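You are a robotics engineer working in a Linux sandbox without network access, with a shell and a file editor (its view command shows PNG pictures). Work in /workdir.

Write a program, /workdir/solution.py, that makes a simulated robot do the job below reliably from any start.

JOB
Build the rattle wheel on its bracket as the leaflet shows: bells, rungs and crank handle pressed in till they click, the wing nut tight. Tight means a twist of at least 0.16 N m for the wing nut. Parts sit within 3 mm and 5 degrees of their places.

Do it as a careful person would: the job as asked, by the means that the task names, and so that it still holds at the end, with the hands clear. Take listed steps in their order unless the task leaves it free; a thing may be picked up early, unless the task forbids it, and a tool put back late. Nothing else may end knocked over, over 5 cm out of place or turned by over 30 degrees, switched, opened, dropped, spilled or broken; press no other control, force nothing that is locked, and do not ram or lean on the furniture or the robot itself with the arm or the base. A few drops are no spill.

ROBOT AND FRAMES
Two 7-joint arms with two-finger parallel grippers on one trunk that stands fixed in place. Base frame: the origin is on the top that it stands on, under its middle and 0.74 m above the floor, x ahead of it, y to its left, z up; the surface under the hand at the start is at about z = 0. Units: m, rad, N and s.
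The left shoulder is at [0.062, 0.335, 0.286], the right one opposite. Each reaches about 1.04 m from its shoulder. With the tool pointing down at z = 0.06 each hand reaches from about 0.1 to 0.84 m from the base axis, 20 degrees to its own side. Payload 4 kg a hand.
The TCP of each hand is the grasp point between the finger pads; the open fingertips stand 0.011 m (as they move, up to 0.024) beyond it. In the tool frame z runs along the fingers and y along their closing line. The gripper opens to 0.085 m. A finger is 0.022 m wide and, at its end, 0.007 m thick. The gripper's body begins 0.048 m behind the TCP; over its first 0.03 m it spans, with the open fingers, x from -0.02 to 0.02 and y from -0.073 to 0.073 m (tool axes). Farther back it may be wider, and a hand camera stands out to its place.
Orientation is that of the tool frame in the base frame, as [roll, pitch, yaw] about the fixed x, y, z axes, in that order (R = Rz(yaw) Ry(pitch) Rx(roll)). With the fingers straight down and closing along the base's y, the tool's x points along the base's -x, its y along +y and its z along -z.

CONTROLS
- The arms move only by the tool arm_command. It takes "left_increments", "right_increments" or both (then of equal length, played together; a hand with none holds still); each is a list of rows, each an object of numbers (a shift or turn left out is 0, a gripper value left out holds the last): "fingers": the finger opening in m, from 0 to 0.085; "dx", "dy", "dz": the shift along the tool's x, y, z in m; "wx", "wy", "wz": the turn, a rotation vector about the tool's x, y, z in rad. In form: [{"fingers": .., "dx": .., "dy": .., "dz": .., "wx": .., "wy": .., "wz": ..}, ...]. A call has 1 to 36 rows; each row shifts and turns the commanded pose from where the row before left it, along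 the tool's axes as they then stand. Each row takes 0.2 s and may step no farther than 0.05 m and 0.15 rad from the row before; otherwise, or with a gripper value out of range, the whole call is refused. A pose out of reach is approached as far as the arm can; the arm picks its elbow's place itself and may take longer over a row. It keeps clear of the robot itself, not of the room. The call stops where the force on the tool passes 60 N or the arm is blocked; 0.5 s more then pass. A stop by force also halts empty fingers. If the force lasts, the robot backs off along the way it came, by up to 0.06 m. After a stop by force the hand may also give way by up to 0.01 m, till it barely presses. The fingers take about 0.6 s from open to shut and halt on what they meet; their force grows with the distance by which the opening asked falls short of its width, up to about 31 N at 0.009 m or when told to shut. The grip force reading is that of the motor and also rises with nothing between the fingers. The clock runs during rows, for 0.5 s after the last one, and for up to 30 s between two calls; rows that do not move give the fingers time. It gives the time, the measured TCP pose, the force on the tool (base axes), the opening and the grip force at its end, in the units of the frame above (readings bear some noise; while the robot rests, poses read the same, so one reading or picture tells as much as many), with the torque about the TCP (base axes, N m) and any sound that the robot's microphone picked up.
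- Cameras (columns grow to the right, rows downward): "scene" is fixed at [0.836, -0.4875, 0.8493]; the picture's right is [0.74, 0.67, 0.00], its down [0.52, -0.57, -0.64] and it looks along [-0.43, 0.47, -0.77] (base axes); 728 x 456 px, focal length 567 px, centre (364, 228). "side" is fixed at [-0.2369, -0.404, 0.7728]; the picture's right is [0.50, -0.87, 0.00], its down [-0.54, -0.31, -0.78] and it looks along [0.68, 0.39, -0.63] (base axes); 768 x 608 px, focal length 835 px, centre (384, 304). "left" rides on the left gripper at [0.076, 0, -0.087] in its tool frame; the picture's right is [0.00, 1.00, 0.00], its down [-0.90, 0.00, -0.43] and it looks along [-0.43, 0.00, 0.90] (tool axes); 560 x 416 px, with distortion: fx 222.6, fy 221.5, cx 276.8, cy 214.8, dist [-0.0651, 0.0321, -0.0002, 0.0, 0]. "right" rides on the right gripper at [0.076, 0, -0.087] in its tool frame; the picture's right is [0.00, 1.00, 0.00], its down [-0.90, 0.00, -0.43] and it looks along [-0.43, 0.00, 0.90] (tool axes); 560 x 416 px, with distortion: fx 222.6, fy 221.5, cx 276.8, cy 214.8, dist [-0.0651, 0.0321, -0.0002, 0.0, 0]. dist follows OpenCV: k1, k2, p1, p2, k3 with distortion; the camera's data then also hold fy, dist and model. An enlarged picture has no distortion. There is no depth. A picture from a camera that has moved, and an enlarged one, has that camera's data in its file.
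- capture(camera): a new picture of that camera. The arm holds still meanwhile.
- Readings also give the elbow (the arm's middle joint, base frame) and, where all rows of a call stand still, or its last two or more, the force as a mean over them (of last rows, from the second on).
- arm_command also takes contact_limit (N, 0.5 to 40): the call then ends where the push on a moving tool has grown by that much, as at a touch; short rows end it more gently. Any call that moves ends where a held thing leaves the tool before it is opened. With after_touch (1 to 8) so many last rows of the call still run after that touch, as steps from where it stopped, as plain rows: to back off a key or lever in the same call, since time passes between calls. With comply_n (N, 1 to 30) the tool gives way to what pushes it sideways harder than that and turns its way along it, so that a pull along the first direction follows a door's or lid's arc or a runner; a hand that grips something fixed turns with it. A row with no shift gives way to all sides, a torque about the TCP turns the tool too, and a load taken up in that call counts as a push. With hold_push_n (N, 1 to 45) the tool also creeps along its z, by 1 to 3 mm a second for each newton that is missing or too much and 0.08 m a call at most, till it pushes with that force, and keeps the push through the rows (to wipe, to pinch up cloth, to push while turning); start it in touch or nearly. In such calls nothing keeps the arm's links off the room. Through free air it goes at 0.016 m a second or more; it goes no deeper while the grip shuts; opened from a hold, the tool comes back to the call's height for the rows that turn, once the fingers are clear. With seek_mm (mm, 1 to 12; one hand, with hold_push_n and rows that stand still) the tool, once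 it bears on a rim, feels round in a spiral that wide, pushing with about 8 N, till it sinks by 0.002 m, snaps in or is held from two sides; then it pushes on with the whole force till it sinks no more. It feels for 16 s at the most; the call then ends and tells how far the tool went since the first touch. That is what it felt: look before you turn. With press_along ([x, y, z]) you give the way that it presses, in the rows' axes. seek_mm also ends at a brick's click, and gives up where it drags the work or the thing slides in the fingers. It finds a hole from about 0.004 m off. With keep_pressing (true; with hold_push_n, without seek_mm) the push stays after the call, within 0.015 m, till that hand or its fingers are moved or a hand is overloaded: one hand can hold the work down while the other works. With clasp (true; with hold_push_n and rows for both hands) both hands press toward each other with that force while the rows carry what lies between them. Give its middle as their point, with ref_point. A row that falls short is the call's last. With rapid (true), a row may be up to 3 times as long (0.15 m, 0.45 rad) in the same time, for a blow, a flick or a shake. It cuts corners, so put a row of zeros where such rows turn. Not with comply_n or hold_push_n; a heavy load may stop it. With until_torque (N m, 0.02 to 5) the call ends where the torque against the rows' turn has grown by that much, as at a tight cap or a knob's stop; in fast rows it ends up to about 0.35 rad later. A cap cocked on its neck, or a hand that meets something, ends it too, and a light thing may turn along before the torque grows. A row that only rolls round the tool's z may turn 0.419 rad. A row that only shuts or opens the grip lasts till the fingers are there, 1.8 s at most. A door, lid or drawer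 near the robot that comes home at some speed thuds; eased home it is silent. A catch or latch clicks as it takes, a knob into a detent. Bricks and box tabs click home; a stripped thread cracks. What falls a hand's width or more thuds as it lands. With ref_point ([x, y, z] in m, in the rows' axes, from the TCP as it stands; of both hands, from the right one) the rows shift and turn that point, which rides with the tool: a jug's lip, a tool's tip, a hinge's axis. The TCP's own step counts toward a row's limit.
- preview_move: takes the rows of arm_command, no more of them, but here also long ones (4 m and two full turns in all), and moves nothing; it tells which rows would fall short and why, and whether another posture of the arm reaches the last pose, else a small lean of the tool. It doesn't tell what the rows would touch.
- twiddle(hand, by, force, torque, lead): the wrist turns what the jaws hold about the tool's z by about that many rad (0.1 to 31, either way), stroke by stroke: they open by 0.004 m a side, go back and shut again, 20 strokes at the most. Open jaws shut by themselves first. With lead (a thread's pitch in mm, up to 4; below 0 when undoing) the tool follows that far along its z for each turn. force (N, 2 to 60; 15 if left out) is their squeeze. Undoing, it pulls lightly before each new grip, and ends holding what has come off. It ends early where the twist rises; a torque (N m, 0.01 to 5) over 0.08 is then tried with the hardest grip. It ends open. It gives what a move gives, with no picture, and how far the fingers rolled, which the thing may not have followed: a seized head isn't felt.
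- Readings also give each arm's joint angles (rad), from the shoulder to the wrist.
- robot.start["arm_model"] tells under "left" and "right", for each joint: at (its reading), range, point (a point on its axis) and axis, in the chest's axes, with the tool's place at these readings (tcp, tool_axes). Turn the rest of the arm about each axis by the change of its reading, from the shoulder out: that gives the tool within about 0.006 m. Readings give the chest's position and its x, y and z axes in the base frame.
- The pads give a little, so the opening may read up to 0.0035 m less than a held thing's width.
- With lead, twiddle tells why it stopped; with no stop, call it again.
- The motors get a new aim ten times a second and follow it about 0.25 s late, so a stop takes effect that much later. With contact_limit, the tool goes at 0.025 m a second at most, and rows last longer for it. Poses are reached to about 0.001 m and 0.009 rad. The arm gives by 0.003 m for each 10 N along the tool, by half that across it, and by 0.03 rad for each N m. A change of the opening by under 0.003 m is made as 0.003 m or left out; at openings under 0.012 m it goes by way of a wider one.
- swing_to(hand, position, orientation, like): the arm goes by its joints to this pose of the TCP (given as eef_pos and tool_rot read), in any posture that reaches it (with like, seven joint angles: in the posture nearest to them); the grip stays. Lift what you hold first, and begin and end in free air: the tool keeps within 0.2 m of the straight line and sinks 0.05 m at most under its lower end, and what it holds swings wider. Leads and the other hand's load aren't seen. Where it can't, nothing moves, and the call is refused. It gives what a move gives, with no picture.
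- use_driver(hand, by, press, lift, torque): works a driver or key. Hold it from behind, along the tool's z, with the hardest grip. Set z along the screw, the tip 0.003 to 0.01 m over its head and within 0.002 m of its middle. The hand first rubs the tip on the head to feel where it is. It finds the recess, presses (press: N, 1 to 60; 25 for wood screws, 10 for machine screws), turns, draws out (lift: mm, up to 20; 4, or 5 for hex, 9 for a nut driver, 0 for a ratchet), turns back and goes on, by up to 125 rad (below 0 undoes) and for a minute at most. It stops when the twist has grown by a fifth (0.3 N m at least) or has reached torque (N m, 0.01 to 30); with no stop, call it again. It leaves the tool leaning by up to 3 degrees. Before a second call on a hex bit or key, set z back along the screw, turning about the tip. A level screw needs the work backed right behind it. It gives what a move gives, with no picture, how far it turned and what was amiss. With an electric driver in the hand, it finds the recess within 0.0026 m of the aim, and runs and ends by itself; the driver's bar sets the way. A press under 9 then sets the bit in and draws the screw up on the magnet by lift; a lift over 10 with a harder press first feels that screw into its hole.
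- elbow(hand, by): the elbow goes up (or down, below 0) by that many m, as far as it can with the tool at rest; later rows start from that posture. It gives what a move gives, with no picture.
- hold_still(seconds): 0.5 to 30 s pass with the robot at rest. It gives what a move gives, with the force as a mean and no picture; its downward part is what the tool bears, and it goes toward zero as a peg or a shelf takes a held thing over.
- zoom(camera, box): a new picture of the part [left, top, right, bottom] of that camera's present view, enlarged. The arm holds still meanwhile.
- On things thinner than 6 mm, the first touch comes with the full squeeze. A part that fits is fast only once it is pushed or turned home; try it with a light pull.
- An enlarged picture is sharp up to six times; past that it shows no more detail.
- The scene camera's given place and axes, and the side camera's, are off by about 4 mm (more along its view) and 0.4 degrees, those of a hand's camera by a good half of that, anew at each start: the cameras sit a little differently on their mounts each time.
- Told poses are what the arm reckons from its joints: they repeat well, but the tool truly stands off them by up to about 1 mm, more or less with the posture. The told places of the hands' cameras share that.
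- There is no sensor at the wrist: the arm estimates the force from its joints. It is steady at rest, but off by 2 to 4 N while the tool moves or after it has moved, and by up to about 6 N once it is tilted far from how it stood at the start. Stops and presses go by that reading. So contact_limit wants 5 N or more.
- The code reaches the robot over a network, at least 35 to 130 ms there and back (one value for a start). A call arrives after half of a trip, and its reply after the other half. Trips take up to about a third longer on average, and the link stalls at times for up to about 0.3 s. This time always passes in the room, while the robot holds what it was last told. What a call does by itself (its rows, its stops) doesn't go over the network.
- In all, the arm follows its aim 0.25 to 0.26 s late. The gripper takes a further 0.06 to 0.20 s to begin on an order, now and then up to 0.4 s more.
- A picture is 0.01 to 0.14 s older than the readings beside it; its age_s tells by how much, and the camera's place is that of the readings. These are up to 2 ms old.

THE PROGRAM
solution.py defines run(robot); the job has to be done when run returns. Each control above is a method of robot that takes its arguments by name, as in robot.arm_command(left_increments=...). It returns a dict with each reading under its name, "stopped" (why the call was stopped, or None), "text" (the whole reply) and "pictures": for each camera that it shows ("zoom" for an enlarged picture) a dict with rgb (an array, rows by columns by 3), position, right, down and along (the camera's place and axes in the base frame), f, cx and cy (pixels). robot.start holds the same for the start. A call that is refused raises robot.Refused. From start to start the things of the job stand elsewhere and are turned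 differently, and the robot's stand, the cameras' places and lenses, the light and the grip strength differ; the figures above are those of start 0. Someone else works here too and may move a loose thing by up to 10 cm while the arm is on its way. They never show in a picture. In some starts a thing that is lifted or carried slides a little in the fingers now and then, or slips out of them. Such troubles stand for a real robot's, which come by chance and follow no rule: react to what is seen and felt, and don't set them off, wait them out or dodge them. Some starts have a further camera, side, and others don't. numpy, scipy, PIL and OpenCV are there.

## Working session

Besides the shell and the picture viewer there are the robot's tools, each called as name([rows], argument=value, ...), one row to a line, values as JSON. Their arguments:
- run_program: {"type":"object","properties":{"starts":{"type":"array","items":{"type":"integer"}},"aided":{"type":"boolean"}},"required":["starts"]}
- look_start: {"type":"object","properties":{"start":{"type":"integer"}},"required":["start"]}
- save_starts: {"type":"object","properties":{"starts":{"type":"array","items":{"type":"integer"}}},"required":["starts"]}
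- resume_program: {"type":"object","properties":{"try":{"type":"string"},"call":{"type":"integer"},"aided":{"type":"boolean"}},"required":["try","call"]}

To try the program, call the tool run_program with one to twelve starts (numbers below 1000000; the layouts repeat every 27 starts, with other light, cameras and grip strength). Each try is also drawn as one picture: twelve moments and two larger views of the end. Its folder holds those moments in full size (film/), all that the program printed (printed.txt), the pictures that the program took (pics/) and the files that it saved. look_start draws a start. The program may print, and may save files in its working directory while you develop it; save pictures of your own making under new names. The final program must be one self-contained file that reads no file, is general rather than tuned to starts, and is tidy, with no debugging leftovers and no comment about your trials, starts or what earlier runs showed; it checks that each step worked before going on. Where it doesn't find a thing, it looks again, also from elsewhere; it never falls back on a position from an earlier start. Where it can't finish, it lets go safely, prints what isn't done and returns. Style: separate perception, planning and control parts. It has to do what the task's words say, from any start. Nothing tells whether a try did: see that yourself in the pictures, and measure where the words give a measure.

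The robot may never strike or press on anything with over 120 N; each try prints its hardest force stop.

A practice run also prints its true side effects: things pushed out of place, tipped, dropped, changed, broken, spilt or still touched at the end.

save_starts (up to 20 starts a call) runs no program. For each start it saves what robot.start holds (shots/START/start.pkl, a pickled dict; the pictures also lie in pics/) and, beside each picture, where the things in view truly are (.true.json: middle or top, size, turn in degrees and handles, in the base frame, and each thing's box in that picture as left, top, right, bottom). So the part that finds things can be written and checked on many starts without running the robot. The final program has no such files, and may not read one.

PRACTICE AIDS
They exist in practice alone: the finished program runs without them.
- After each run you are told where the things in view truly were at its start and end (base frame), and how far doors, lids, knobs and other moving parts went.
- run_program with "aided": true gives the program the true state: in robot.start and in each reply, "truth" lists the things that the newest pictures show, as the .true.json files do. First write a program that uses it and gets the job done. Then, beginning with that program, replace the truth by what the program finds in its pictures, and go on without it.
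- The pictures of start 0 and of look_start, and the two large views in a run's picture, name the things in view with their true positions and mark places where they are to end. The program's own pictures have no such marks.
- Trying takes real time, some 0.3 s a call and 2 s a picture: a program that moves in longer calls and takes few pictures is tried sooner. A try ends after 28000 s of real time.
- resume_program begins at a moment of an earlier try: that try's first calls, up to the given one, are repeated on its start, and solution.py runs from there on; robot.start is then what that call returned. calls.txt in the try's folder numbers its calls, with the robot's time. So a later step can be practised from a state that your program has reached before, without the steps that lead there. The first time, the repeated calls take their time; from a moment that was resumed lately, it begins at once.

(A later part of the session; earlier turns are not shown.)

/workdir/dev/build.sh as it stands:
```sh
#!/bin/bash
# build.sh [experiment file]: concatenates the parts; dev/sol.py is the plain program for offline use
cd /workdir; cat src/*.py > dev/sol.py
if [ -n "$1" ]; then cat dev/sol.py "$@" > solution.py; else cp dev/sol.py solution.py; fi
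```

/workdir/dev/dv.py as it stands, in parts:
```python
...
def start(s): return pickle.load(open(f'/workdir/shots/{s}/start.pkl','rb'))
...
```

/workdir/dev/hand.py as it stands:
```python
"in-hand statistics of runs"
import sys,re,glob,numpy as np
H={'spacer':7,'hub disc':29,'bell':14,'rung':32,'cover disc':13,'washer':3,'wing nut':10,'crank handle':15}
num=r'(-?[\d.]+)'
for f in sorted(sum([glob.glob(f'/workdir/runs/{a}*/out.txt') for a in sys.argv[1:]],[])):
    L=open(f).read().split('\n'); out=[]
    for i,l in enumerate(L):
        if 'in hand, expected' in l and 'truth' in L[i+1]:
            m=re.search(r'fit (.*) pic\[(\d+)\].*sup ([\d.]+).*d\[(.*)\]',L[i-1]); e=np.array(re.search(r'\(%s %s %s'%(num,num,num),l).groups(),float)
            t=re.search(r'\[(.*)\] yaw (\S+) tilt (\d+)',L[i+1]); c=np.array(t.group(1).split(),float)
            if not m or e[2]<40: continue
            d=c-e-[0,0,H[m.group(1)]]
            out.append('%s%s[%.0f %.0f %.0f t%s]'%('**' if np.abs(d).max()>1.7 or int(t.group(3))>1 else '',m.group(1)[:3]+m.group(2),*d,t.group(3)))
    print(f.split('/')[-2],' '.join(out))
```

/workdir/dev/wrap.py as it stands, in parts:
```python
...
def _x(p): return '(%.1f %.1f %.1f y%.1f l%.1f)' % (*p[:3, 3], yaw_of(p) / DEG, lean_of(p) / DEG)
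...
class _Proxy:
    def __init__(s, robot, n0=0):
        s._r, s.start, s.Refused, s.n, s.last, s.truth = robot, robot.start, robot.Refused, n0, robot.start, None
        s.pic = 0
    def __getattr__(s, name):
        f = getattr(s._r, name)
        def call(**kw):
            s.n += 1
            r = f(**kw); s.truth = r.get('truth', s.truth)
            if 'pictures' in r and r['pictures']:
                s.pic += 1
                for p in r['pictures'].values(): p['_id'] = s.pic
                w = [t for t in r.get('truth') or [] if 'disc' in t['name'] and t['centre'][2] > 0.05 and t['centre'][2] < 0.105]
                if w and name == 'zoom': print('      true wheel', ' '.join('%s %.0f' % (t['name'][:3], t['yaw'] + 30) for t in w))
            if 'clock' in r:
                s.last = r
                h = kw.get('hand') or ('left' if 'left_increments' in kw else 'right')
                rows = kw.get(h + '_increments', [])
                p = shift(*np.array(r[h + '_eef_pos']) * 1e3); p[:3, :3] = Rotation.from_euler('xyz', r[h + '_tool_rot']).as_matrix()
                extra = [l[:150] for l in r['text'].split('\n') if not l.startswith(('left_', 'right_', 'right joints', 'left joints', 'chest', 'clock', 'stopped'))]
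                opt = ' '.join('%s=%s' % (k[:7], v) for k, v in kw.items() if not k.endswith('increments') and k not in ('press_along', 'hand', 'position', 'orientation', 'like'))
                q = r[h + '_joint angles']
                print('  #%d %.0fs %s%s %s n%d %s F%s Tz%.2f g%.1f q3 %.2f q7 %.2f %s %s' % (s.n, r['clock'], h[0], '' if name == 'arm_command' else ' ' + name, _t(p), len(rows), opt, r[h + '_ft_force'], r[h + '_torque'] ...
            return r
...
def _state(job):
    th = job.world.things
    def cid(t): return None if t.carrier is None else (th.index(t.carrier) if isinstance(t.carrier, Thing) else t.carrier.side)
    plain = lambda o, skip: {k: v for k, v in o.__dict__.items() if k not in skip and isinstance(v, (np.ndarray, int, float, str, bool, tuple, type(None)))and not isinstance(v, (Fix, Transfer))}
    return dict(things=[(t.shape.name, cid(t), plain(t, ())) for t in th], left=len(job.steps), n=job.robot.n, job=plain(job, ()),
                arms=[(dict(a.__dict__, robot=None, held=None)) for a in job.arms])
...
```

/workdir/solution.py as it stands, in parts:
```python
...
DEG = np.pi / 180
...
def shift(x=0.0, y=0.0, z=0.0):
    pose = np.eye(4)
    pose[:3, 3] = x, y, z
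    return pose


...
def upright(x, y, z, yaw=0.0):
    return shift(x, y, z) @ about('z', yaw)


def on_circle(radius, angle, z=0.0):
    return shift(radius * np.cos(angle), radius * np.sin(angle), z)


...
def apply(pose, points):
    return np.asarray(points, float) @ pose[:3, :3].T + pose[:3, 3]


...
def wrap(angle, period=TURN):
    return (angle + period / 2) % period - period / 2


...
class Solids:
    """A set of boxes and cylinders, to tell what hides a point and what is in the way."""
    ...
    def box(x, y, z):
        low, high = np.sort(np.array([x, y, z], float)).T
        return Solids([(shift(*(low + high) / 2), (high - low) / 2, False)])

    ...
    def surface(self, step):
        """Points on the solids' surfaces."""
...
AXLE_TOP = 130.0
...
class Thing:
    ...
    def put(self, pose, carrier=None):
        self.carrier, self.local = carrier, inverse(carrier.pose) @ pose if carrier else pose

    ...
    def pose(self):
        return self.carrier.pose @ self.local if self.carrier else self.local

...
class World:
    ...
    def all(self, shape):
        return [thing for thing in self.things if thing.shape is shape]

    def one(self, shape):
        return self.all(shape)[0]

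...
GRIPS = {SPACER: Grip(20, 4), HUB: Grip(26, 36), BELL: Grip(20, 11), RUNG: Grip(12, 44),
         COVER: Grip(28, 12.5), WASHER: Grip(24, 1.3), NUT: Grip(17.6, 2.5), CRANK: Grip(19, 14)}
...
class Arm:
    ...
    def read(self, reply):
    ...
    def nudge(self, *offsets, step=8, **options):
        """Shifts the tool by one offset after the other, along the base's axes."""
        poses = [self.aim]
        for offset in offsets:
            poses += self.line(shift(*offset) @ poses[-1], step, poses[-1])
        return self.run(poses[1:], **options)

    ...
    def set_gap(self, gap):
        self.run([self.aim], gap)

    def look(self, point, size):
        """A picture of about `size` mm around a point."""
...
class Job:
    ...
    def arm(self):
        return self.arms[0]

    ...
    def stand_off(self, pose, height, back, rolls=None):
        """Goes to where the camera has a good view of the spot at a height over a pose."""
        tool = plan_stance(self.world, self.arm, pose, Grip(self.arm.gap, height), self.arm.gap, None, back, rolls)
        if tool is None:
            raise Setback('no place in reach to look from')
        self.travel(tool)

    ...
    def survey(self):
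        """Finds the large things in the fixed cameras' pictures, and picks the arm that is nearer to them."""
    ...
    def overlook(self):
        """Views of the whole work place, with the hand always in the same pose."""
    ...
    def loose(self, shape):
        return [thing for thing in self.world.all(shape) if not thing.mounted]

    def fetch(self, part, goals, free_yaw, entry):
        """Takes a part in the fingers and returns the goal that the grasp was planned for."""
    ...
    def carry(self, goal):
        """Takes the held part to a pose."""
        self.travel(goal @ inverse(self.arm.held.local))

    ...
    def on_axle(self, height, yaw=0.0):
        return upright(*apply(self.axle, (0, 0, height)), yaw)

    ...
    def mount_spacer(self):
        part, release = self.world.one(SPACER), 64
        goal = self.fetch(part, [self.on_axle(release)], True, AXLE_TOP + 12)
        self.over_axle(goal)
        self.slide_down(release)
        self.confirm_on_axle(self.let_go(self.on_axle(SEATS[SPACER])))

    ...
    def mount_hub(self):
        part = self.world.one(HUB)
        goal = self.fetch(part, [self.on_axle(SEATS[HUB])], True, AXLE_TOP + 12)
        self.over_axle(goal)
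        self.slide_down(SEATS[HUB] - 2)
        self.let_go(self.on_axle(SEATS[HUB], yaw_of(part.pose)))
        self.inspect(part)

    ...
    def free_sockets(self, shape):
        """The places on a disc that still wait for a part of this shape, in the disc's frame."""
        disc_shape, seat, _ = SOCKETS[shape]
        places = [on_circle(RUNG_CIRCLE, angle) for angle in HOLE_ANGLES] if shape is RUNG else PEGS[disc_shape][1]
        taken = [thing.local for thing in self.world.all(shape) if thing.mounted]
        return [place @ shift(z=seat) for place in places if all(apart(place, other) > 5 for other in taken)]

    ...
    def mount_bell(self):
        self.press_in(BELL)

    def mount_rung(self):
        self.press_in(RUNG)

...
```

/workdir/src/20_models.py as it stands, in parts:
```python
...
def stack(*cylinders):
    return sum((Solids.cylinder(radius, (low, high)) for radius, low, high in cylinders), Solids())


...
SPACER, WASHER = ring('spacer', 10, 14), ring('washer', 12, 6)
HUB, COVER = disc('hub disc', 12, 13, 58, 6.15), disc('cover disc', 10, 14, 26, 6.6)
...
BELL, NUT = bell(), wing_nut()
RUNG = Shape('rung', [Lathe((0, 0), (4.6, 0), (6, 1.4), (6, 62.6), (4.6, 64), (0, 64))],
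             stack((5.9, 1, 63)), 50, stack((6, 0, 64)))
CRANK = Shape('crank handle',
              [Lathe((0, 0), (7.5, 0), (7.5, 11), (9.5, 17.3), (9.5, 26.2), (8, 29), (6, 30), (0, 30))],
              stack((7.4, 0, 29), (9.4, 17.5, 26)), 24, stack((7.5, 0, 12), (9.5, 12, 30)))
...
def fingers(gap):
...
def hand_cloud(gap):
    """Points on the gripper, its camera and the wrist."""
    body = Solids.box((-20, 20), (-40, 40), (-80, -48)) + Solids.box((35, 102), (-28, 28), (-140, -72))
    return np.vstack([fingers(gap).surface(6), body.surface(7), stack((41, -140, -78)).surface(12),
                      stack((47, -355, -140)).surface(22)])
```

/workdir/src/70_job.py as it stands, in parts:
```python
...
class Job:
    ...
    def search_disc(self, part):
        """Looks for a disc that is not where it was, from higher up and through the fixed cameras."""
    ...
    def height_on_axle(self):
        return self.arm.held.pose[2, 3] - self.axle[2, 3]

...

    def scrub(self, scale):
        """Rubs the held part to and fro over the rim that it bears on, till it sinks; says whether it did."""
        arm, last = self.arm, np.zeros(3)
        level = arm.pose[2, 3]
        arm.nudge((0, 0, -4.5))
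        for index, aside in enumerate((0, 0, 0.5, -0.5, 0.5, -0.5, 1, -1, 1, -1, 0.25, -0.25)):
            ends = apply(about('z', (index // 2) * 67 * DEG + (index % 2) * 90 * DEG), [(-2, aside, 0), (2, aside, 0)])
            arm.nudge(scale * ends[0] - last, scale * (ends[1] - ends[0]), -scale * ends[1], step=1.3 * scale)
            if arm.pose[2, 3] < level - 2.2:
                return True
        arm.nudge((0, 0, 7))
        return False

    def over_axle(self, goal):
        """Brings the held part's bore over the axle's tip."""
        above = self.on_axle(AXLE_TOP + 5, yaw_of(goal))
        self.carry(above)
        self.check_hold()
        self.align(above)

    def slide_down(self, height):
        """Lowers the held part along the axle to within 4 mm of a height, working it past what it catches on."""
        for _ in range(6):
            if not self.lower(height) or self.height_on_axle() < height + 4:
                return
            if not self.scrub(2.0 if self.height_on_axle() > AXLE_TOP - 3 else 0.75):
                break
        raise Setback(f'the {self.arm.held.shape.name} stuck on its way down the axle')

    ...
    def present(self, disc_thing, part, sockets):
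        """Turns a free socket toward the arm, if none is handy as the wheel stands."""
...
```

View /workdir/tmp/a.png

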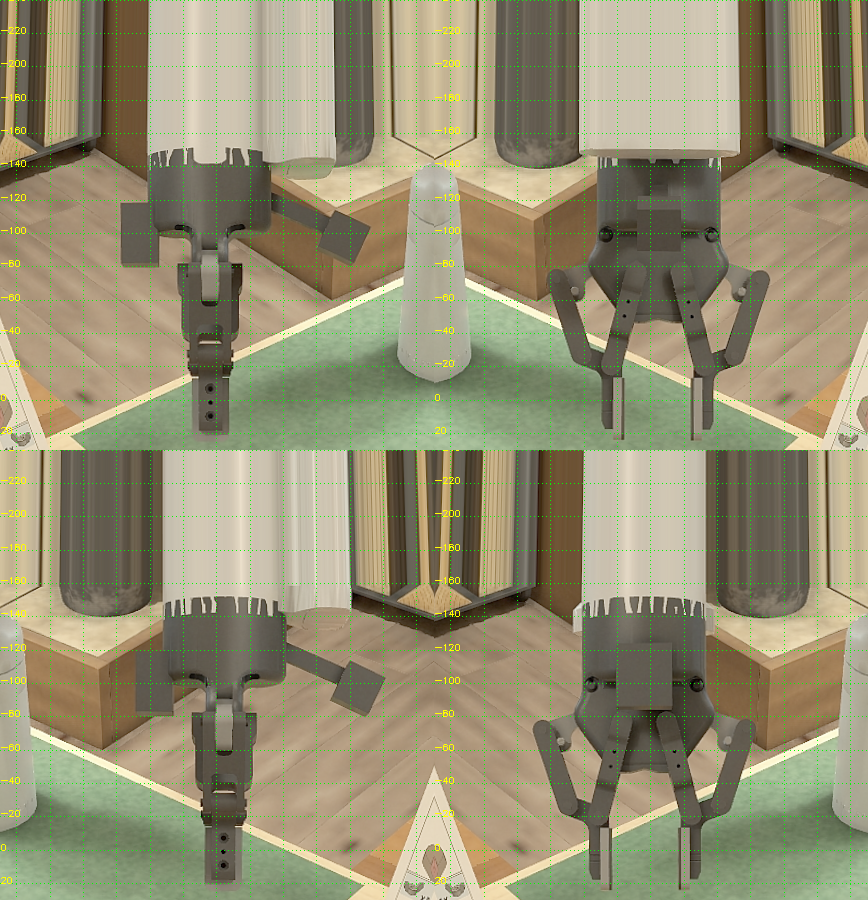

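```bash
cd /workdir; grep -l "left the tool\|SLIP\|slipped" runs/*/out.txt runs/*/printed.txt; for f in runs/0{07,08,09,10,11,12,13,14}*/out.txt; do grep -H -B3 -A1 "left the tool" $f | cut -c1-230; done 2>/dev/null | head -50
```

```text
runs/007_start0/out.txt
runs/008_start0/out.txt
runs/014_start4/out.txt
runs/017_start4/out.txt
runs/018_start4/out.txt
runs/020_start4/out.txt
runs/021_start10/out.txt
runs/021_start5/out.txt
runs/014_start4/printed.txt
runs/017_start4/printed.txt
runs/018_start4/printed.txt
runs/021_start5/printed.txt
runs/007_start0/out.txt-grip       [553.2 -64.4  70.8] F [1.9, -0.4, 0.5] T [0.28, 0.14, -0.22] gap 0.012 30.7 t 214.3  
runs/007_start0/out.txt-go         [553.1 -64.3  91.1] F [0.4, -0.7, 0.2] T [0.13, -0.04, -0.09] gap 0.012 31.6 t 216.4  
runs/007_start0/out.txt-go         [554.1 -64.5 210.6] F [1.4, -0.3, -0.5] T [0.14, 0.14, -0.2] gap 0.012 30.6 t 218.0  
runs/007_start0/out.txt:go         [461.5 -41.7 210.4] F [1.1, 0.1, -0.8] T [0.06, 0.08, 0.03] gap 0.0 24.7 t 219.2 stopped in row 4 (right hand): the held thing left the tool; the commanded pose is now the ['heard: thud']
runs/007_start0/out.txt-go         [370.1 -17.9 114.2] F [0.2, 1.0, 0.4] T [-0.04, -0.15, -0.06] gap 0.0 25.0 t 225.6  
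runs/008_start0/out.txt-go         [ 608.4 -162.5   47.3] F [0.0, -1.0, -0.4] T [0.22, -0.12, -0.07] gap 0.032 0.1 t 454.9  
runs/008_start0/out.txt-grip       [ 608.4 -162.5   47.2] F [-0.1, -0.9, -0.4] T [0.22, -0.12, -0.08] gap 0.0172 30.7 t 456.3  
runs/008_start0/out.txt-go         [ 608.7 -163.2   67.5] F [-0.6, 1.5, -1.9] T [-0.11, -0.19, -0.13] gap 0.0172 31.1 t 458.2  
runs/008_start0/out.txt:go         [ 608.7 -162.   191. ] F [0.9, -0.8, -0.9] T [0.32, -0.06, -0.14] gap 0.0 24.3 t 460.1 stopped in row 6 (right hand): the held thing left the tool; the commanded pose is now the 
runs/008_start0/out.txt-go         [399.8  14.3 190.6] F [0.7, -0.4, -1.0] T [0.18, -0.1, -0.16] gap 0.0 25.4 t 463.7  
runs/014_start4/out.txt-    fit rung pic[51] (521.3 -132.5 7.1 y-174.4 l1.5) sup 0.65 n359 d[ 0.7  0.4  2.6  0.4 -1.4  0. ]
runs/014_start4/out.txt-      in hand, expected (521.9 -132.0 4.5 y-174.4 l0.0)
runs/014_start4/out.txt-      truth spool rung [ 522. -132.   37.] yaw 96.0 tilt 0
runs/014_start4/out.txt:  #240 364s r (613.1 -86.6 156.3 h13 t19.9) n20  F[1.9, 0.2, 2.2] Tz0.11 g0.0 q3 0.07 q7 -0.28 stopped in row 10 (right hand): the held thing left the tool; the commanded pose is now the measured one 
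runs/014_start4/out.txt-SLIP the rung slipped out of the fingers (616.3 -86.1 85.2 y177.8 l0.3) sounds ['heard: snap']
```

```bash
cd /workdir; grep -B4 -A2 "left the tool" runs/021_start10/out.txt | cut -c1-250; grep -A4 "SLIP" runs/014_start4/out.txt | cut -c1-400; python dev/hand.py 021 014 | cut -c1-900 | grep -o '^0[0-9_a-z]*\|\*\*[^]]*\]' | tr '\n' ' '
```

```text
  #343 521s r (590.9 -469.1 149.3 h-36 t0.3) n36 until_t=0.35 F[0.2, 0.3, 1.9] Tz0.01 g30.8 q3 -0.95 q7 -0.89 stopped in row 33 (right hand): the torque grew by the amount asked; the commanded pose is now the measured on 
  #344 522s r (590.9 -469.2 149.1 h-36 t0.3) n2  F[0.4, -1.4, 1.4] Tz-0.02 g21.7 q3 -0.95 q7 -0.90  
  #345 523s r (590.8 -469.3 149.1 h-40 t0.3) n1 until_t=1.0 F[-2.3, -1.2, 0.5] Tz0.59 g22.8 q3 -0.93 q7 -0.94  
  #346 524s r (590.8 -469.2 149.1 h-40 t0.2) n2  F[-0.8, -0.7, -0.2] Tz0.58 g22.8 q3 -0.93 q7 -0.94  
  #347 525s r (590.7 -469.3 149.7 h-30 t-0.2) n2 until_t=1.0 F[-0.5, -1.6, 0.8] Tz-0.01 g22.0 q3 -0.96 q7 -0.79 stopped in row 2 (right hand): the held thing left the tool; the commanded pose is now the measured one 
  #348 526s r (590.7 -469.3 149.7 h-30 t0.0) n1  F[-0.5, -1.5, 0.8] Tz-0.01 g47.9 q3 -0.96 q7 -0.79  
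  #349 527s r (590.7 -469.4 170.1 h-30 t0.0) n4  F[-1.1, -2.4, 0.5] Tz-0.15 g47.9 q3 -0.97 q7 -0.77  
SLIP the rung slipped out of the fingers (616.3 -86.1 85.2 y177.8 l0.3) sounds ['heard: snap']
  #241 366s r hold_still (613.1 -86.6 156.2 h13 t19.9) n0 seconds=1.5 F[2.3, 0.6, 2.5] Tz0.08 g0.0 q3 0.07 q7 -0.28  
  #242 369s r (616.8 -86.0 214.1 h9 t0.2) n9  F[3.6, 1.5, 2.2] Tz-0.08 g0.0 q3 0.04 q7 -0.24  
      truth spool rung [669. -47.  66.] yaw 166.0 tilt 0
      all [([0.658, -0.004, 0.066], 92.0, 0), ([0.669, -0.047, 0.066], 166.0, 0), ([0.712, -0.058, 0.066], 85.0, 0), ([0.731, 0.016, 0.066], 63.0, 0), ([0.689, 0.027, 0.066], 94.0, 0), ([0.574, -0.068, 0.026], 165.0, 90)]
014_start0 014_start1 **bel26[-1 3 1 t0] **run42[-0 2 -0 t0] 014_start2 014_start3 014_start4 **run45[0 0 2 t1] 014_start5 021_start10 **cov87[0 -1 -0 t2] 021_start11 021_start3 021_start5 **bel37[0 1 -3 t0] 021_start6 021_start7 021_start8 021_start9 
```

```bash
cd /workdir; python - <<'E'
import re
p='src/20_models.py'; s=open(p).read()
i=s.index('    """Points on the gripper, its camera and the wrist."""')
s=s[:i]+'''    """Points on the gripper, its camera, the box on its back and the wrist."""
    body = (Solids.box((-20, 20), (-42, 42), (-100, -48)) + Solids.box((35, 100), (-18, 18), (-135, -80))
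            + Solids.box((-57, -30), (-19, 19), (-123, -78)))
    base = stack((40, -140, -96)) + Solids.box((35, 80), (-48, 48), (-190, -134))
    return np.vstack([fingers(gap).surface(6), body.surface(7), base.surface(12), stack((47, -355, -140)).surface(18)])


'''
open(p,'w').write(s)
p='dev/wrap.py'; s=open(p).read()
s=s.replace("""            r = f(**kw); s.truth""","""            dropped = False
            if name == 'arm_command' and s.drop is not None:
                key = [k for k in kw if k.endswith('increments')][0]; rows = [dict(x) for x in kw[key]]
                i = min(int(s.drop[0] * len(rows)), len(rows) - 1); rows[i]['fingers'] = min(0.085, s.drop[1])
                rows = (rows + [{'dz': 0.0}] * 4)[:i + 3]; rows[-1]['fingers'] = 0.0; rows[-1].update({k: 0.0 for k in rows[-1] if k != 'fingers'})
                kw[key] = (rows + [{'dz': 0.0}])[:36]; s.drop = None; dropped = True
            r = f(**kw)
            if dropped: r['stopped'] = 'DROPPED: the held thing left the tool'
            s.truth""")
s=s.replace("        s.pic = 0\n","        s.pic = 0; s.drop = None\n")
open(p,'w').write(s)
E
cat > dev/e3.py <<'E'

def experiment(job):
    rng=np.random.default_rng(int(abs(job.robot.start['pictures']['scene']['position'][0])*1e4))
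    job.survey(); job.mount_spacer(); job.mount_hub(); W=job.world; hub=W.one(HUB); rec=[]
    job.mount_bell(); job.mount_rung()
    def tr(): return [(t['name'],np.array(t['centre'])*1e3,t['yaw'],t['tilt']) for t in job.robot.truth]
    for shape in (BELL,RUNG,RUNG,RUNG,WASHER,NUT,CRANK,RUNG,COVER):
        try:
            part=job.loose(shape)[0]; seat=part.pose
            if shape in (BELL,RUNG): goals=[hub.pose@s for s in job.free_sockets(shape)]; up=16
            elif shape is CRANK: goals=[job.on_axle(98)@shift(44)]; up=18
            else: goals=[job.on_axle(120)]; up=15
            n0=job.robot.pic
            goal=job.fetch(part,goals,True,142); arm=job.arm; t0=tr()
            share=rng.uniform(0.2,1.0); job.robot.drop=(share,(GRIPS[shape].width+8)/1000)
            try: job.carry(shift(z=up)@goal)
            except Slipped: pass
            at=part.pose; arm.held=None; W.things.remove(part)
            job.robot.hold_still(seconds=1.5)
            n1=job.robot.pic; seen=[]
            for k in range(2):
                job.overlook(); seen.append(tr()); job.robot.hold_still(seconds=2)
            known=[apply(t.pose,(0,0,shape.height/2)) for t in W.all(shape)]+[r['true'][1] for r in rec if r['shape']==shape.name and r['true']]
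            def new(T):
                c=[t for t in T if shape.name in t[0] and all(np.linalg.norm(t[1]-k)>6 for k in known)]
                return c[0] if c else None
            a,b=new(seen[0]),new(seen[1])
            print('R',shape.name,'share %.2f'%share,'at',_x(at),'seat',_x(seat),'->',a and a[1:],'later',b and b[1:],arm.sounds[-2:])
            r=dict(shape=shape.name,at=at,seat=seat,true=b,before=n0+1,after=n1+1,close=[],state=_state(job)); rec.append(r)
            if b:
                p=shift(*b[1])
                for rolls in (np.array([0,20,-20,40])*DEG,np.array([90,-90,70,-70,110,-110])*DEG):
                    try: job.stand_off(p,20,70,rolls)
                    except Setback: continue
                    arm.look(b[1],150 if shape is not COVER else 220); r['close'].append(job.robot.pic)
            pickle.dump(rec,open('drops.pkl','wb'))
        except (Setback,Impasse) as e:
            print('R fail',shape.name,e); arm=job.arm
            if part in W.things: W.things.remove(part)
            arm.held=None; arm.set_gap(50); arm.nudge((0,0,60))
E
dev/build.sh dev/e3.py dev/wrap.py; python -c "import ast;ast.parse(open('/workdir/solution.py').read())"
```

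```text
(no output)
```

run_program(starts=[1,2,7,10], aided=true)

```text
start 1: the program ran to its end; ended at 174 s after 123 calls; force stops 0; side effects: rr rung1 is still touched; picture: runs/026_start1/film.png
truly, at the start (base frame, m): axle spacer middle [0.528, -0.113, 0.027], turned -85.0 degrees; hub disc middle [0.275, -0.054, 0.029], turned 89.0 degrees; cover disc middle [0.298, 0.133, 0.013], turned 84.0 degrees; nylon washer middle [0.577, -0.109, 0.029], turned -85.0 degrees; spool rung middle [0.519, -0.013, 0.037], turned -85.0 degrees; spool rung middle [0.514, 0.036, 0.037], turned -85.0 degrees; spool rung middle [0.569, -0.009, 0.037], turned -85.0 degrees; spool rung middle [0.564, 0.041, 0.037], turned -85.0 degrees; spool rung middle [0.618, -0.005, 0.037], turned -85.0 degrees; spool rung middle [0.614, 0.045, 0.037], turned -85.0 degrees; brass bell middle [0.523, -0.063, 0.034], turned -85.0 degrees; brass bell middle [0.573, -0.059, 0.034], turned -85.0 degrees; crank handle middle [0.623, -0.054, 0.035], turned -85.0 degrees; wing nut middle [0.627, -0.104, 0.03], turned 85.0 degrees; rattle wheel leaflet middle [0.438, 0.326, 0.133], turned -5.0 degrees
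truly, at the end (base frame, m): axle spacer middle [0.4, 0.015, 0.023], turned -83.0 degrees; hub disc middle [0.4, 0.014, 0.059], turned 77.0 degrees; cover disc middle [0.298, 0.133, 0.013], turned 84.0 degrees; nylon washer middle [0.577, -0.109, 0.029], turned -85.0 degrees; spool rung middle [0.519, -0.013, 0.037], turned -85.0 degrees; spool rung middle [0.41, 0.057, 0.066], turned -75.0 degrees; spool rung middle [0.569, -0.009, 0.037], turned -85.0 degrees; spool rung middle [0.564, 0.041, 0.037], turned -85.0 degrees; spool rung middle [0.618, -0.005, 0.037], turned -85.0 degrees; spool rung middle [0.614, 0.045, 0.037], turned -85.0 degrees; brass bell middle [0.408, -0.01, 0.056], turned -58.0 degrees; brass bell middle [0.573, -0.059, 0.034], turned -85.0 degrees; crank handle middle [0.623, -0.055, 0.035], turned -85.0 degrees; wing nut middle [0.627, -0.104, 0.03], turned 85.0 degrees; parts holder middle [0.571, -0.034, 0.016], turned 5.0 degrees; checked napkin middle [0.81, -0.08, 0.001], its own corners [[0.661, -0.23, 0.002], [0.96, -0.23, 0.0], [0.96, 0.07, 0.0], [0.66, 0.07, 0.0]], 100% lying open
R fail bell no way to reach the bell and its place
Traceback (most recent call last):
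KeyError: 'yaw'

[]

start 2: the program ran to its end; ended at 81 s after 47 calls; force stops 0; side effects: none; picture: runs/026_start2/film.png
truly, at the start (base frame, m): axle spacer middle [0.494, -0.121, 0.027], turned -96.0 degrees; hub disc middle [0.26, -0.124, 0.029], turned -57.0 degrees; cover disc middle [0.211, 0.036, 0.013], turned 93.0 degrees; nylon washer middle [0.544, -0.126, 0.029], turned -96.0 degrees; spool rung middle [0.505, -0.022, 0.037], turned -96.0 degrees; spool rung middle [0.51, 0.028, 0.037], turned -96.0 degrees; spool rung middle [0.554, -0.027, 0.037], turned -96.0 degrees; spool rung middle [0.56, 0.023, 0.037], turned -96.0 degrees; spool rung middle [0.604, -0.032, 0.037], turned -96.0 degrees; spool rung middle [0.609, 0.017, 0.037], turned -96.0 degrees; brass bell middle [0.499, -0.071, 0.034], turned -96.0 degrees; brass bell middle [0.549, -0.077, 0.034], turned -96.0 degrees; crank handle middle [0.599, -0.082, 0.035], turned -96.0 degrees; wing nut middle [0.594, -0.132, 0.03], turned 74.0 degrees; parts holder middle [0.552, -0.052, 0.016], turned -6.0 degrees; rattle wheel leaflet middle [0.462, 0.324, 0.133], turned -3.0 degrees
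truly, at the end (base frame, m): axle spacer middle [0.4, 0.015, 0.023], turned -78.0 degrees; hub disc middle [0.286, -0.099, 0.029], turned -63.0 degrees; cover disc middle [0.211, 0.036, 0.013], turned 93.0 degrees; nylon washer middle [0.544, -0.126, 0.029], turned -96.0 degrees; spool rung middle [0.505, -0.022, 0.037], turned -96.0 degrees; spool rung middle [0.51, 0.028, 0.037], turned -96.0 degrees; spool rung middle [0.554, -0.027, 0.037], turned -96.0 degrees; spool rung middle [0.56, 0.023, 0.037], turned -96.0 degrees; spool rung middle [0.604, -0.032, 0.037], turned -96.0 degrees; spool rung middle [0.609, 0.017, 0.037], turned -96.0 degrees; brass bell middle [0.499, -0.071, 0.034], turned -96.0 degrees; brass bell middle [0.549, -0.077, 0.034], turned -96.0 degrees; crank handle middle [0.599, -0.082, 0.035], turned -96.0 degrees; wing nut middle [0.594, -0.132, 0.03], turned 74.0 degrees; parts holder middle [0.552, -0.052, 0.016], turned -6.0 degrees; rattle wheel leaflet middle [0.462, 0.324, 0.133], turned -3.0 degrees
Traceback (most recent call last):
<run_path>.Slipped: the hub disc slipped out of the fingers

[]

start 7: the program ran to its end; ended at 122 s after 67 calls; force stops 0; side effects: rr back is still touched; picture: runs/026_start7/film.png
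truly, at the start (base frame, m): axle spacer middle [0.624, 0.142, 0.027], turned 79.0 degrees; hub disc middle [0.82, 0.061, 0.029], turned -22.0 degrees; cover disc middle [0.82, -0.117, 0.013], turned 101.0 degrees; nylon washer middle [0.575, 0.152, 0.029], turned 79.0 degrees; spool rung middle [0.605, 0.044, 0.037], turned 79.0 degrees; spool rung middle [0.595, -0.005, 0.037], turned 79.0 degrees; spool rung middle [0.556, 0.054, 0.037], turned 79.0 degrees; spool rung middle [0.546, 0.005, 0.037], turned 79.0 degrees; spool rung middle [0.507, 0.064, 0.037], turned 79.0 degrees; spool rung middle [0.497, 0.015, 0.037], turned 79.0 degrees; brass bell middle [0.614, 0.093, 0.034], turned 79.0 degrees; brass bell middle [0.565, 0.103, 0.034], turned 79.0 degrees; crank handle middle [0.516, 0.113, 0.035], turned 79.0 degrees; wing nut middle [0.526, 0.162, 0.03], turned -111.0 degrees; checked napkin middle [0.29, 0.08, 0.001], its own corners [[0.439, 0.23, 0.002], [0.14, 0.23, 0.0], [0.14, -0.07, 0.0], [0.44, -0.07, 0.0]], 100% lying open; parts holder middle [0.561, 0.079, 0.016], turned 169.0 degrees
truly, at the end (base frame, m): axle spacer middle [0.7, -0.015, 0.023], turned 8.0 degrees; hub disc middle [0.7, -0.015, 0.152], turned 0.0 degrees; cover disc middle [0.82, -0.117, 0.013], turned 101.0 degrees; nylon washer middle [0.575, 0.152, 0.029], turned 79.0 degrees; spool rung middle [0.605, 0.044, 0.037], turned 79.0 degrees; spool rung middle [0.595, -0.005, 0.037], turned 79.0 degrees; spool rung middle [0.556, 0.054, 0.037], turned 79.0 degrees; spool rung middle [0.546, 0.005, 0.037], turned 79.0 degrees; spool rung middle [0.507, 0.064, 0.037], turned 79.0 degrees; spool rung middle [0.497, 0.015, 0.037], turned 79.0 degrees; brass bell middle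 [0.614, 0.093, 0.034], turned 79.0 degrees; brass bell middle [0.565, 0.103, 0.034], turned 79.0 degrees; crank handle middle [0.516, 0.113, 0.035], turned 79.0 degrees; wing nut middle [0.526, 0.162, 0.03], turned -111.0 degrees; parts holder middle [0.561, 0.079, 0.016], turned 169.0 degrees; rattle wheel leaflet middle [0.75, -0.306, 0.133], turned -178.0 degrees
Traceback (most recent call last):
<run_path>.Setback: the hub disc stuck on its way down the axle

[]

start 10: the program ran to its end; ended at 178 s after 115 calls; force stops 0; side effects: rr rung3 is still touched; picture: runs/026_start10/film.png
truly, at the start (base frame, m): axle spacer middle [0.571, -0.372, 0.027], turned 34.0 degrees; hub disc middle [0.768, -0.34, 0.029], turned -156.0 degrees; cover disc middle [0.686, -0.548, 0.013], turned -60.0 degrees; nylon washer middle [0.542, -0.33, 0.029], turned 34.0 degrees; spool rung middle [0.488, -0.428, 0.037], turned 34.0 degrees; spool rung middle [0.447, -0.456, 0.037], turned 34.0 degrees; spool rung middle [0.46, -0.387, 0.037], turned 34.0 degrees; spool rung middle [0.418, -0.415, 0.037], turned 34.0 degrees; spool rung middle [0.432, -0.345, 0.037], turned 34.0 degrees; spool rung middle [0.39, -0.373, 0.037], turned 34.0 degrees; brass bell middle [0.529, -0.4, 0.034], turned 34.0 degrees; brass bell middle [0.501, -0.359, 0.034], turned 34.0 degrees; crank handle middle [0.473, -0.317, 0.035], turned 34.0 degrees; wing nut middle [0.514, -0.289, 0.03], turned -156.0 degrees; rattle wheel leaflet middle [0.391, -0.693, 0.133], turned 139.0 degrees; parts holder middle [0.48, -0.373, 0.016], turned 124.0 degrees
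truly, at the end (base frame, m): axle spacer middle [0.59, -0.471, 0.023], turned 31.0 degrees; hub disc middle [0.59, -0.471, 0.059], turned 175.0 degrees; cover disc middle [0.686, -0.548, 0.013], turned -60.0 degrees; nylon washer middle [0.542, -0.33, 0.029], turned 34.0 degrees; spool rung middle [0.615, -0.435, 0.066], turned 41.0 degrees; spool rung middle [0.447, -0.456, 0.037], turned 34.0 degrees; spool rung middle [0.46, -0.387, 0.037], turned 34.0 degrees; spool rung middle [0.418, -0.415, 0.037], turned 34.0 degrees; spool rung middle [0.432, -0.345, 0.037], turned 34.0 degrees; spool rung middle [0.39, -0.373, 0.037], turned 34.0 degrees; brass bell middle [0.567, -0.482, 0.056], turned 23.0 degrees; brass bell middle [0.501, -0.359, 0.034], turned 34.0 degrees; crank handle middle [0.473, -0.317, 0.035], turned 34.0 degrees; wing nut middle [0.514, -0.289, 0.03], turned -156.0 degrees; parts holder middle [0.48, -0.373, 0.016], turned 124.0 degrees; checked napkin middle [0.367, -0.113, 0.001], its own corners [[0.579, -0.112, 0.002], [0.368, 0.099, 0.0], [0.155, -0.113, 0.0], [0.368, -0.325, 0.0]], 100% lying open
R fail bell no way to reach the bell and its place
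Traceback (most recent call last):
KeyError: 'yaw'

[]
```

```bash
cd /workdir; W=200 dev/lg 026_start2 38 | head -30; echo; W=150 dev/lg 026_start7 43 | head -24; ls runs/014_start2 | tr '\n' ' '; grep "== done" runs/014_start2/out.txt | tail -1;  grep "== done" runs/014_start0/out.txt | tail -1
```

```text
  #39 73s r (254.9 -118.7 105.3 h92 t-9.7) n8  F[0.6, -0.1, -1.7] Tz0.11 g38.4 q7 0.30  
    locate hub disc pic[19] (261.2 -124.3 -0.5 y32.8 l0.0) sup 0.93 n435 d[ 6.7 -0.9 -0.5  0.   0.   0.6]
    plan cost 0.48 right pick (261.2 -124.3 59.4 h78 t0.0) place (400.6 14.6 90.1 h75 t0.0)
  #41 75s r (261.9 -124.0 103.8 h78 t0.1) n4  F[-1.0, 0.8, -0.3] Tz0.04 g38.4 q7 0.29  
    locate hub disc pic[20] (260.8 -124.2 -0.7 y152.9 l0.0) sup 0.94 n418 d[ 0.4  0.1 -0.2  0.   0.   0.1]
  #43 76s r (260.2 -124.3 85.0 h78 t0.1) n3  F[-1.3, 1.4, -0.2] Tz0.17 g38.4 q7 0.24  
  #44 78s r (260.4 -124.1 59.3 h78 t0.1) n6 contact=8 F[-0.4, 0.5, -1.8] Tz0.16 g38.4 q7 0.18  
  #45 79s r (260.3 -124.0 59.2 h78 t-0.2) n1  F[0.0, 1.1, -2.2] Tz0.14 g25.6 q7 0.19  
    fit hub disc pic[21] (260.2 -124.4 -0.3 y152.7 l0.4) sup 0.90 n305 d[-0.1  0.3  0.4 -0.4 -0.1 -0.2]
      in hand, expected (260.2 -124.1 -0.7 y152.9 l0.0)
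      truth hub disc [ 260. -125.   29.] yaw -58.0 tilt 0
  #47 81s r (313.0 -72.2 147.6 h77 t-0.2) n16  F[-0.4, -1.3, -1.2] Tz0.04 g0.0 q7 0.33 stopped in row 8 (right hand): the held thing left the tool; the commanded pose is now the measured one 
    elif 'experiment' in _G: experiment(Job(_Proxy(robot)))
    job.survey(); job.mount_spacer(); job.mount_hub(); W=job.world; hub=W.one(HUB); rec=[]
    raise Slipped(f'the {self.held.shape.name} slipped out of the fingers')
<run_path>.Slipped: the hub disc slipped out of the fingers

  #44 84s l (853.1 25.0 95.3 h-21 t40.0) n6  F[0.0, -1.2, -5.3] Tz0.13 g38.0 q7 0.44  
    locate hub disc pic[22] (891.0 9.8 -0.6 y8.4 l0.0) sup 0.95 n358 d[ 0.1 -0.4 -0.6  0.   0.  -0.2]
  #46 86s l (864.5 19.7 80.3 h-22 t39.9) n3  F[1.0, -0.9, -3.0] Tz-0.02 g38.0 q7 0.42  
  #47 87s l (880.7 14.1 60.9 h-22 t39.9) n6 contact=8 F[0.0, -2.4, -1.3] Tz0.11 g38.0 q7 0.38  
  #48 88s l (880.6 14.2 60.4 h-22 t39.9) n1  F[-0.1, -2.4, -1.3] Tz0.12 g24.8 q7 0.38  
    fit hub disc pic[23] (890.8 9.9 -1.0 y8.3 l0.2) sup 0.96 n248 d[-0.2  0.  -0.3  0.1  0.2 -0. ]
      in hand, expected (891.1 10.0 -0.6 y8.4 l0.0)
      truth hub disc [892.   9.  29.] yaw -22.0 tilt 0
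  #50 92s l (687.6 -14.6 195.6 h0 t39.7) n16  F[1.2, 0.2, -5.0] Tz-0.10 g24.8 q7 -0.26  
    fit hub disc pic[24] (698.5 -14.9 134.1 y30.1 l0.5) sup 0.95 n248 d[-0.3  0.  -0.4  0.1  0.2 -0.1]
      in hand, expected (698.7 -14.7 134.5 y30.2 l0.2)
      truth hub disc [699. -15. 164.] yaw 0.0 tilt 0
  #52 93s l (687.6 -14.8 195.8 h0 t39.7) n2  F[1.2, 0.2, -4.9] Tz-0.10 g24.8 q7 -0.26  
  #53 95s l (688.3 -15.0 181.4 h0 t39.7) n22 contact=8 F[-1.4, -1.7, -1.5] Tz0.16 g24.8 q7 -0.26 TOUCH5i 
  #54 96s l (687.9 -14.8 181.4 h0 t40.0) n1  F[-0.4, -2.1, 2.5] Tz0.17 g24.8 q7 -0.26  
  #55 98s l (688.3 -15.1 181.3 h0 t40.3) n8  F[1.1, -2.2, 2.7] Tz0.14 g24.8 q7 -0.26  
  #56 100s l (688.3 -15.1 181.2 h-0 t40.4) n8  F[1.5, -3.0, 2.6] Tz0.21 g24.8 q7 -0.26  
  #57 102s l (688.2 -15.1 181.2 h-0 t40.4) n8  F[1.4, -3.1, 2.5] Tz0.20 g24.8 q7 -0.26  
  #58 104s l (688.2 -15.0 181.2 h-0 t40.4) n8  F[0.8, -3.5, 2.6] Tz0.23 g24.8 q7 -0.26  
  #59 106s l (688.3 -15.1 181.3 h0 t40.2) n8  F[-1.3, -2.5, 2.8] Tz0.28 g24.8 q7 -0.26  
  #60 109s l (688.3 -15.1 181.2 h0 t40.3) n8  F[-1.5, -3.2, 2.8] Tz0.38 g24.8 q7 -0.27  
  #61 111s l (688.7 -15.1 181.2 h0 t40.3) n8  F[-2.3, -3.0, 4.3] Tz0.30 g24.8 q7 -0.27  
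  #62 113s l (688.8 -15.2 181.2 h0 t40.2) n8  F[-2.5, -2.1, 4.2] Tz0.25 g24.8 q7 -0.27  
  #63 115s l (688.7 -14.9 181.2 h-0 t40.4) n8  F[-0.1, -2.7, 3.3] Tz0.22 g24.8 q7 -0.27  
calls.txt film film.png out.txt pics printed.txt solution.py state_101.pkl state_115.pkl state_130.pkl state_144.pkl state_169.pkl state_184.pkl state_201.pkl state_32.pkl state_47.pkl state_72.pkl state_87.pkl views.pkl == done rung 6 pressed in call 184 left 6 t 269.3 real 377
== done spacer on the axle call 33 left 15 t 77.0 real 150
```

```bash
cd /workdir; python - <<'E'
p='src/70_job.py'; s=open(p).read()
a=s.index('    def scrub(self, scale):'); b=s.index('    def over_axle(')
s=s[:a]+'''    def scrub(self):
        """Rubs the held part to and fro over the rim that it bears on, till it sinks; says whether it did."""
        arm, level = self.arm, self.arm.pose[2, 3]
        arm.nudge((0, 0, -4.5))
        for index in range(12):
            reach = 4 + index // 4 / 2
            stroke = on_circle(reach, (index // 2 * 67.5 + index % 2 * 90) * DEG)[:3, 3]
            arm.nudge(stroke, -2 * stroke, stroke, step=0.6 * reach)
            if arm.pose[2, 3] < level - 2.2:
                return True
        arm.nudge((0, 0, 7))
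        return False

'''+s[b:]
s=s.replace("if not self.scrub(2.0 if self.height_on_axle() > AXLE_TOP - 3 else 0.75):","if not self.scrub():")
open(p,'w').write(s)
p='dev/e3.py'; s=open(p).read()
s=s.replace("for t in job.robot.truth]","for t in job.robot.truth if 'yaw' in t]")
s=s.replace("job.survey(); job.mount_spacer(); job.mount_hub(); W=job.world; hub=W.one(HUB); rec=[]","""job.survey(); job.mount_spacer(); W=job.world; hub=W.one(HUB); rec=[]
    try: job.mount_hub()
    except Slipped:
        hub.put(upright(*hub.pose[:2,3],0)); job.arm.held=None; job.search_disc(hub); job.mount_hub()""")
s=s.replace("            if shape in (BELL,RUNG): goals","            if shape in (BELL,RUNG): job.present(hub,part,job.free_sockets(shape))\n            if shape in (BELL,RUNG): goals")
s=s.replace("arm.held=None; arm.set_gap(50); arm.nudge((0,0,60))","arm.held=None; arm.set_gap(min(85,arm.gap+8)); arm.nudge((0,0,60))")
open(p,'w').write(s)
E
dev/build.sh dev/e3.py dev/wrap.py; python -c "import ast;ast.parse(open('/workdir/solution.py').read())"
```

```text
(no output)
```

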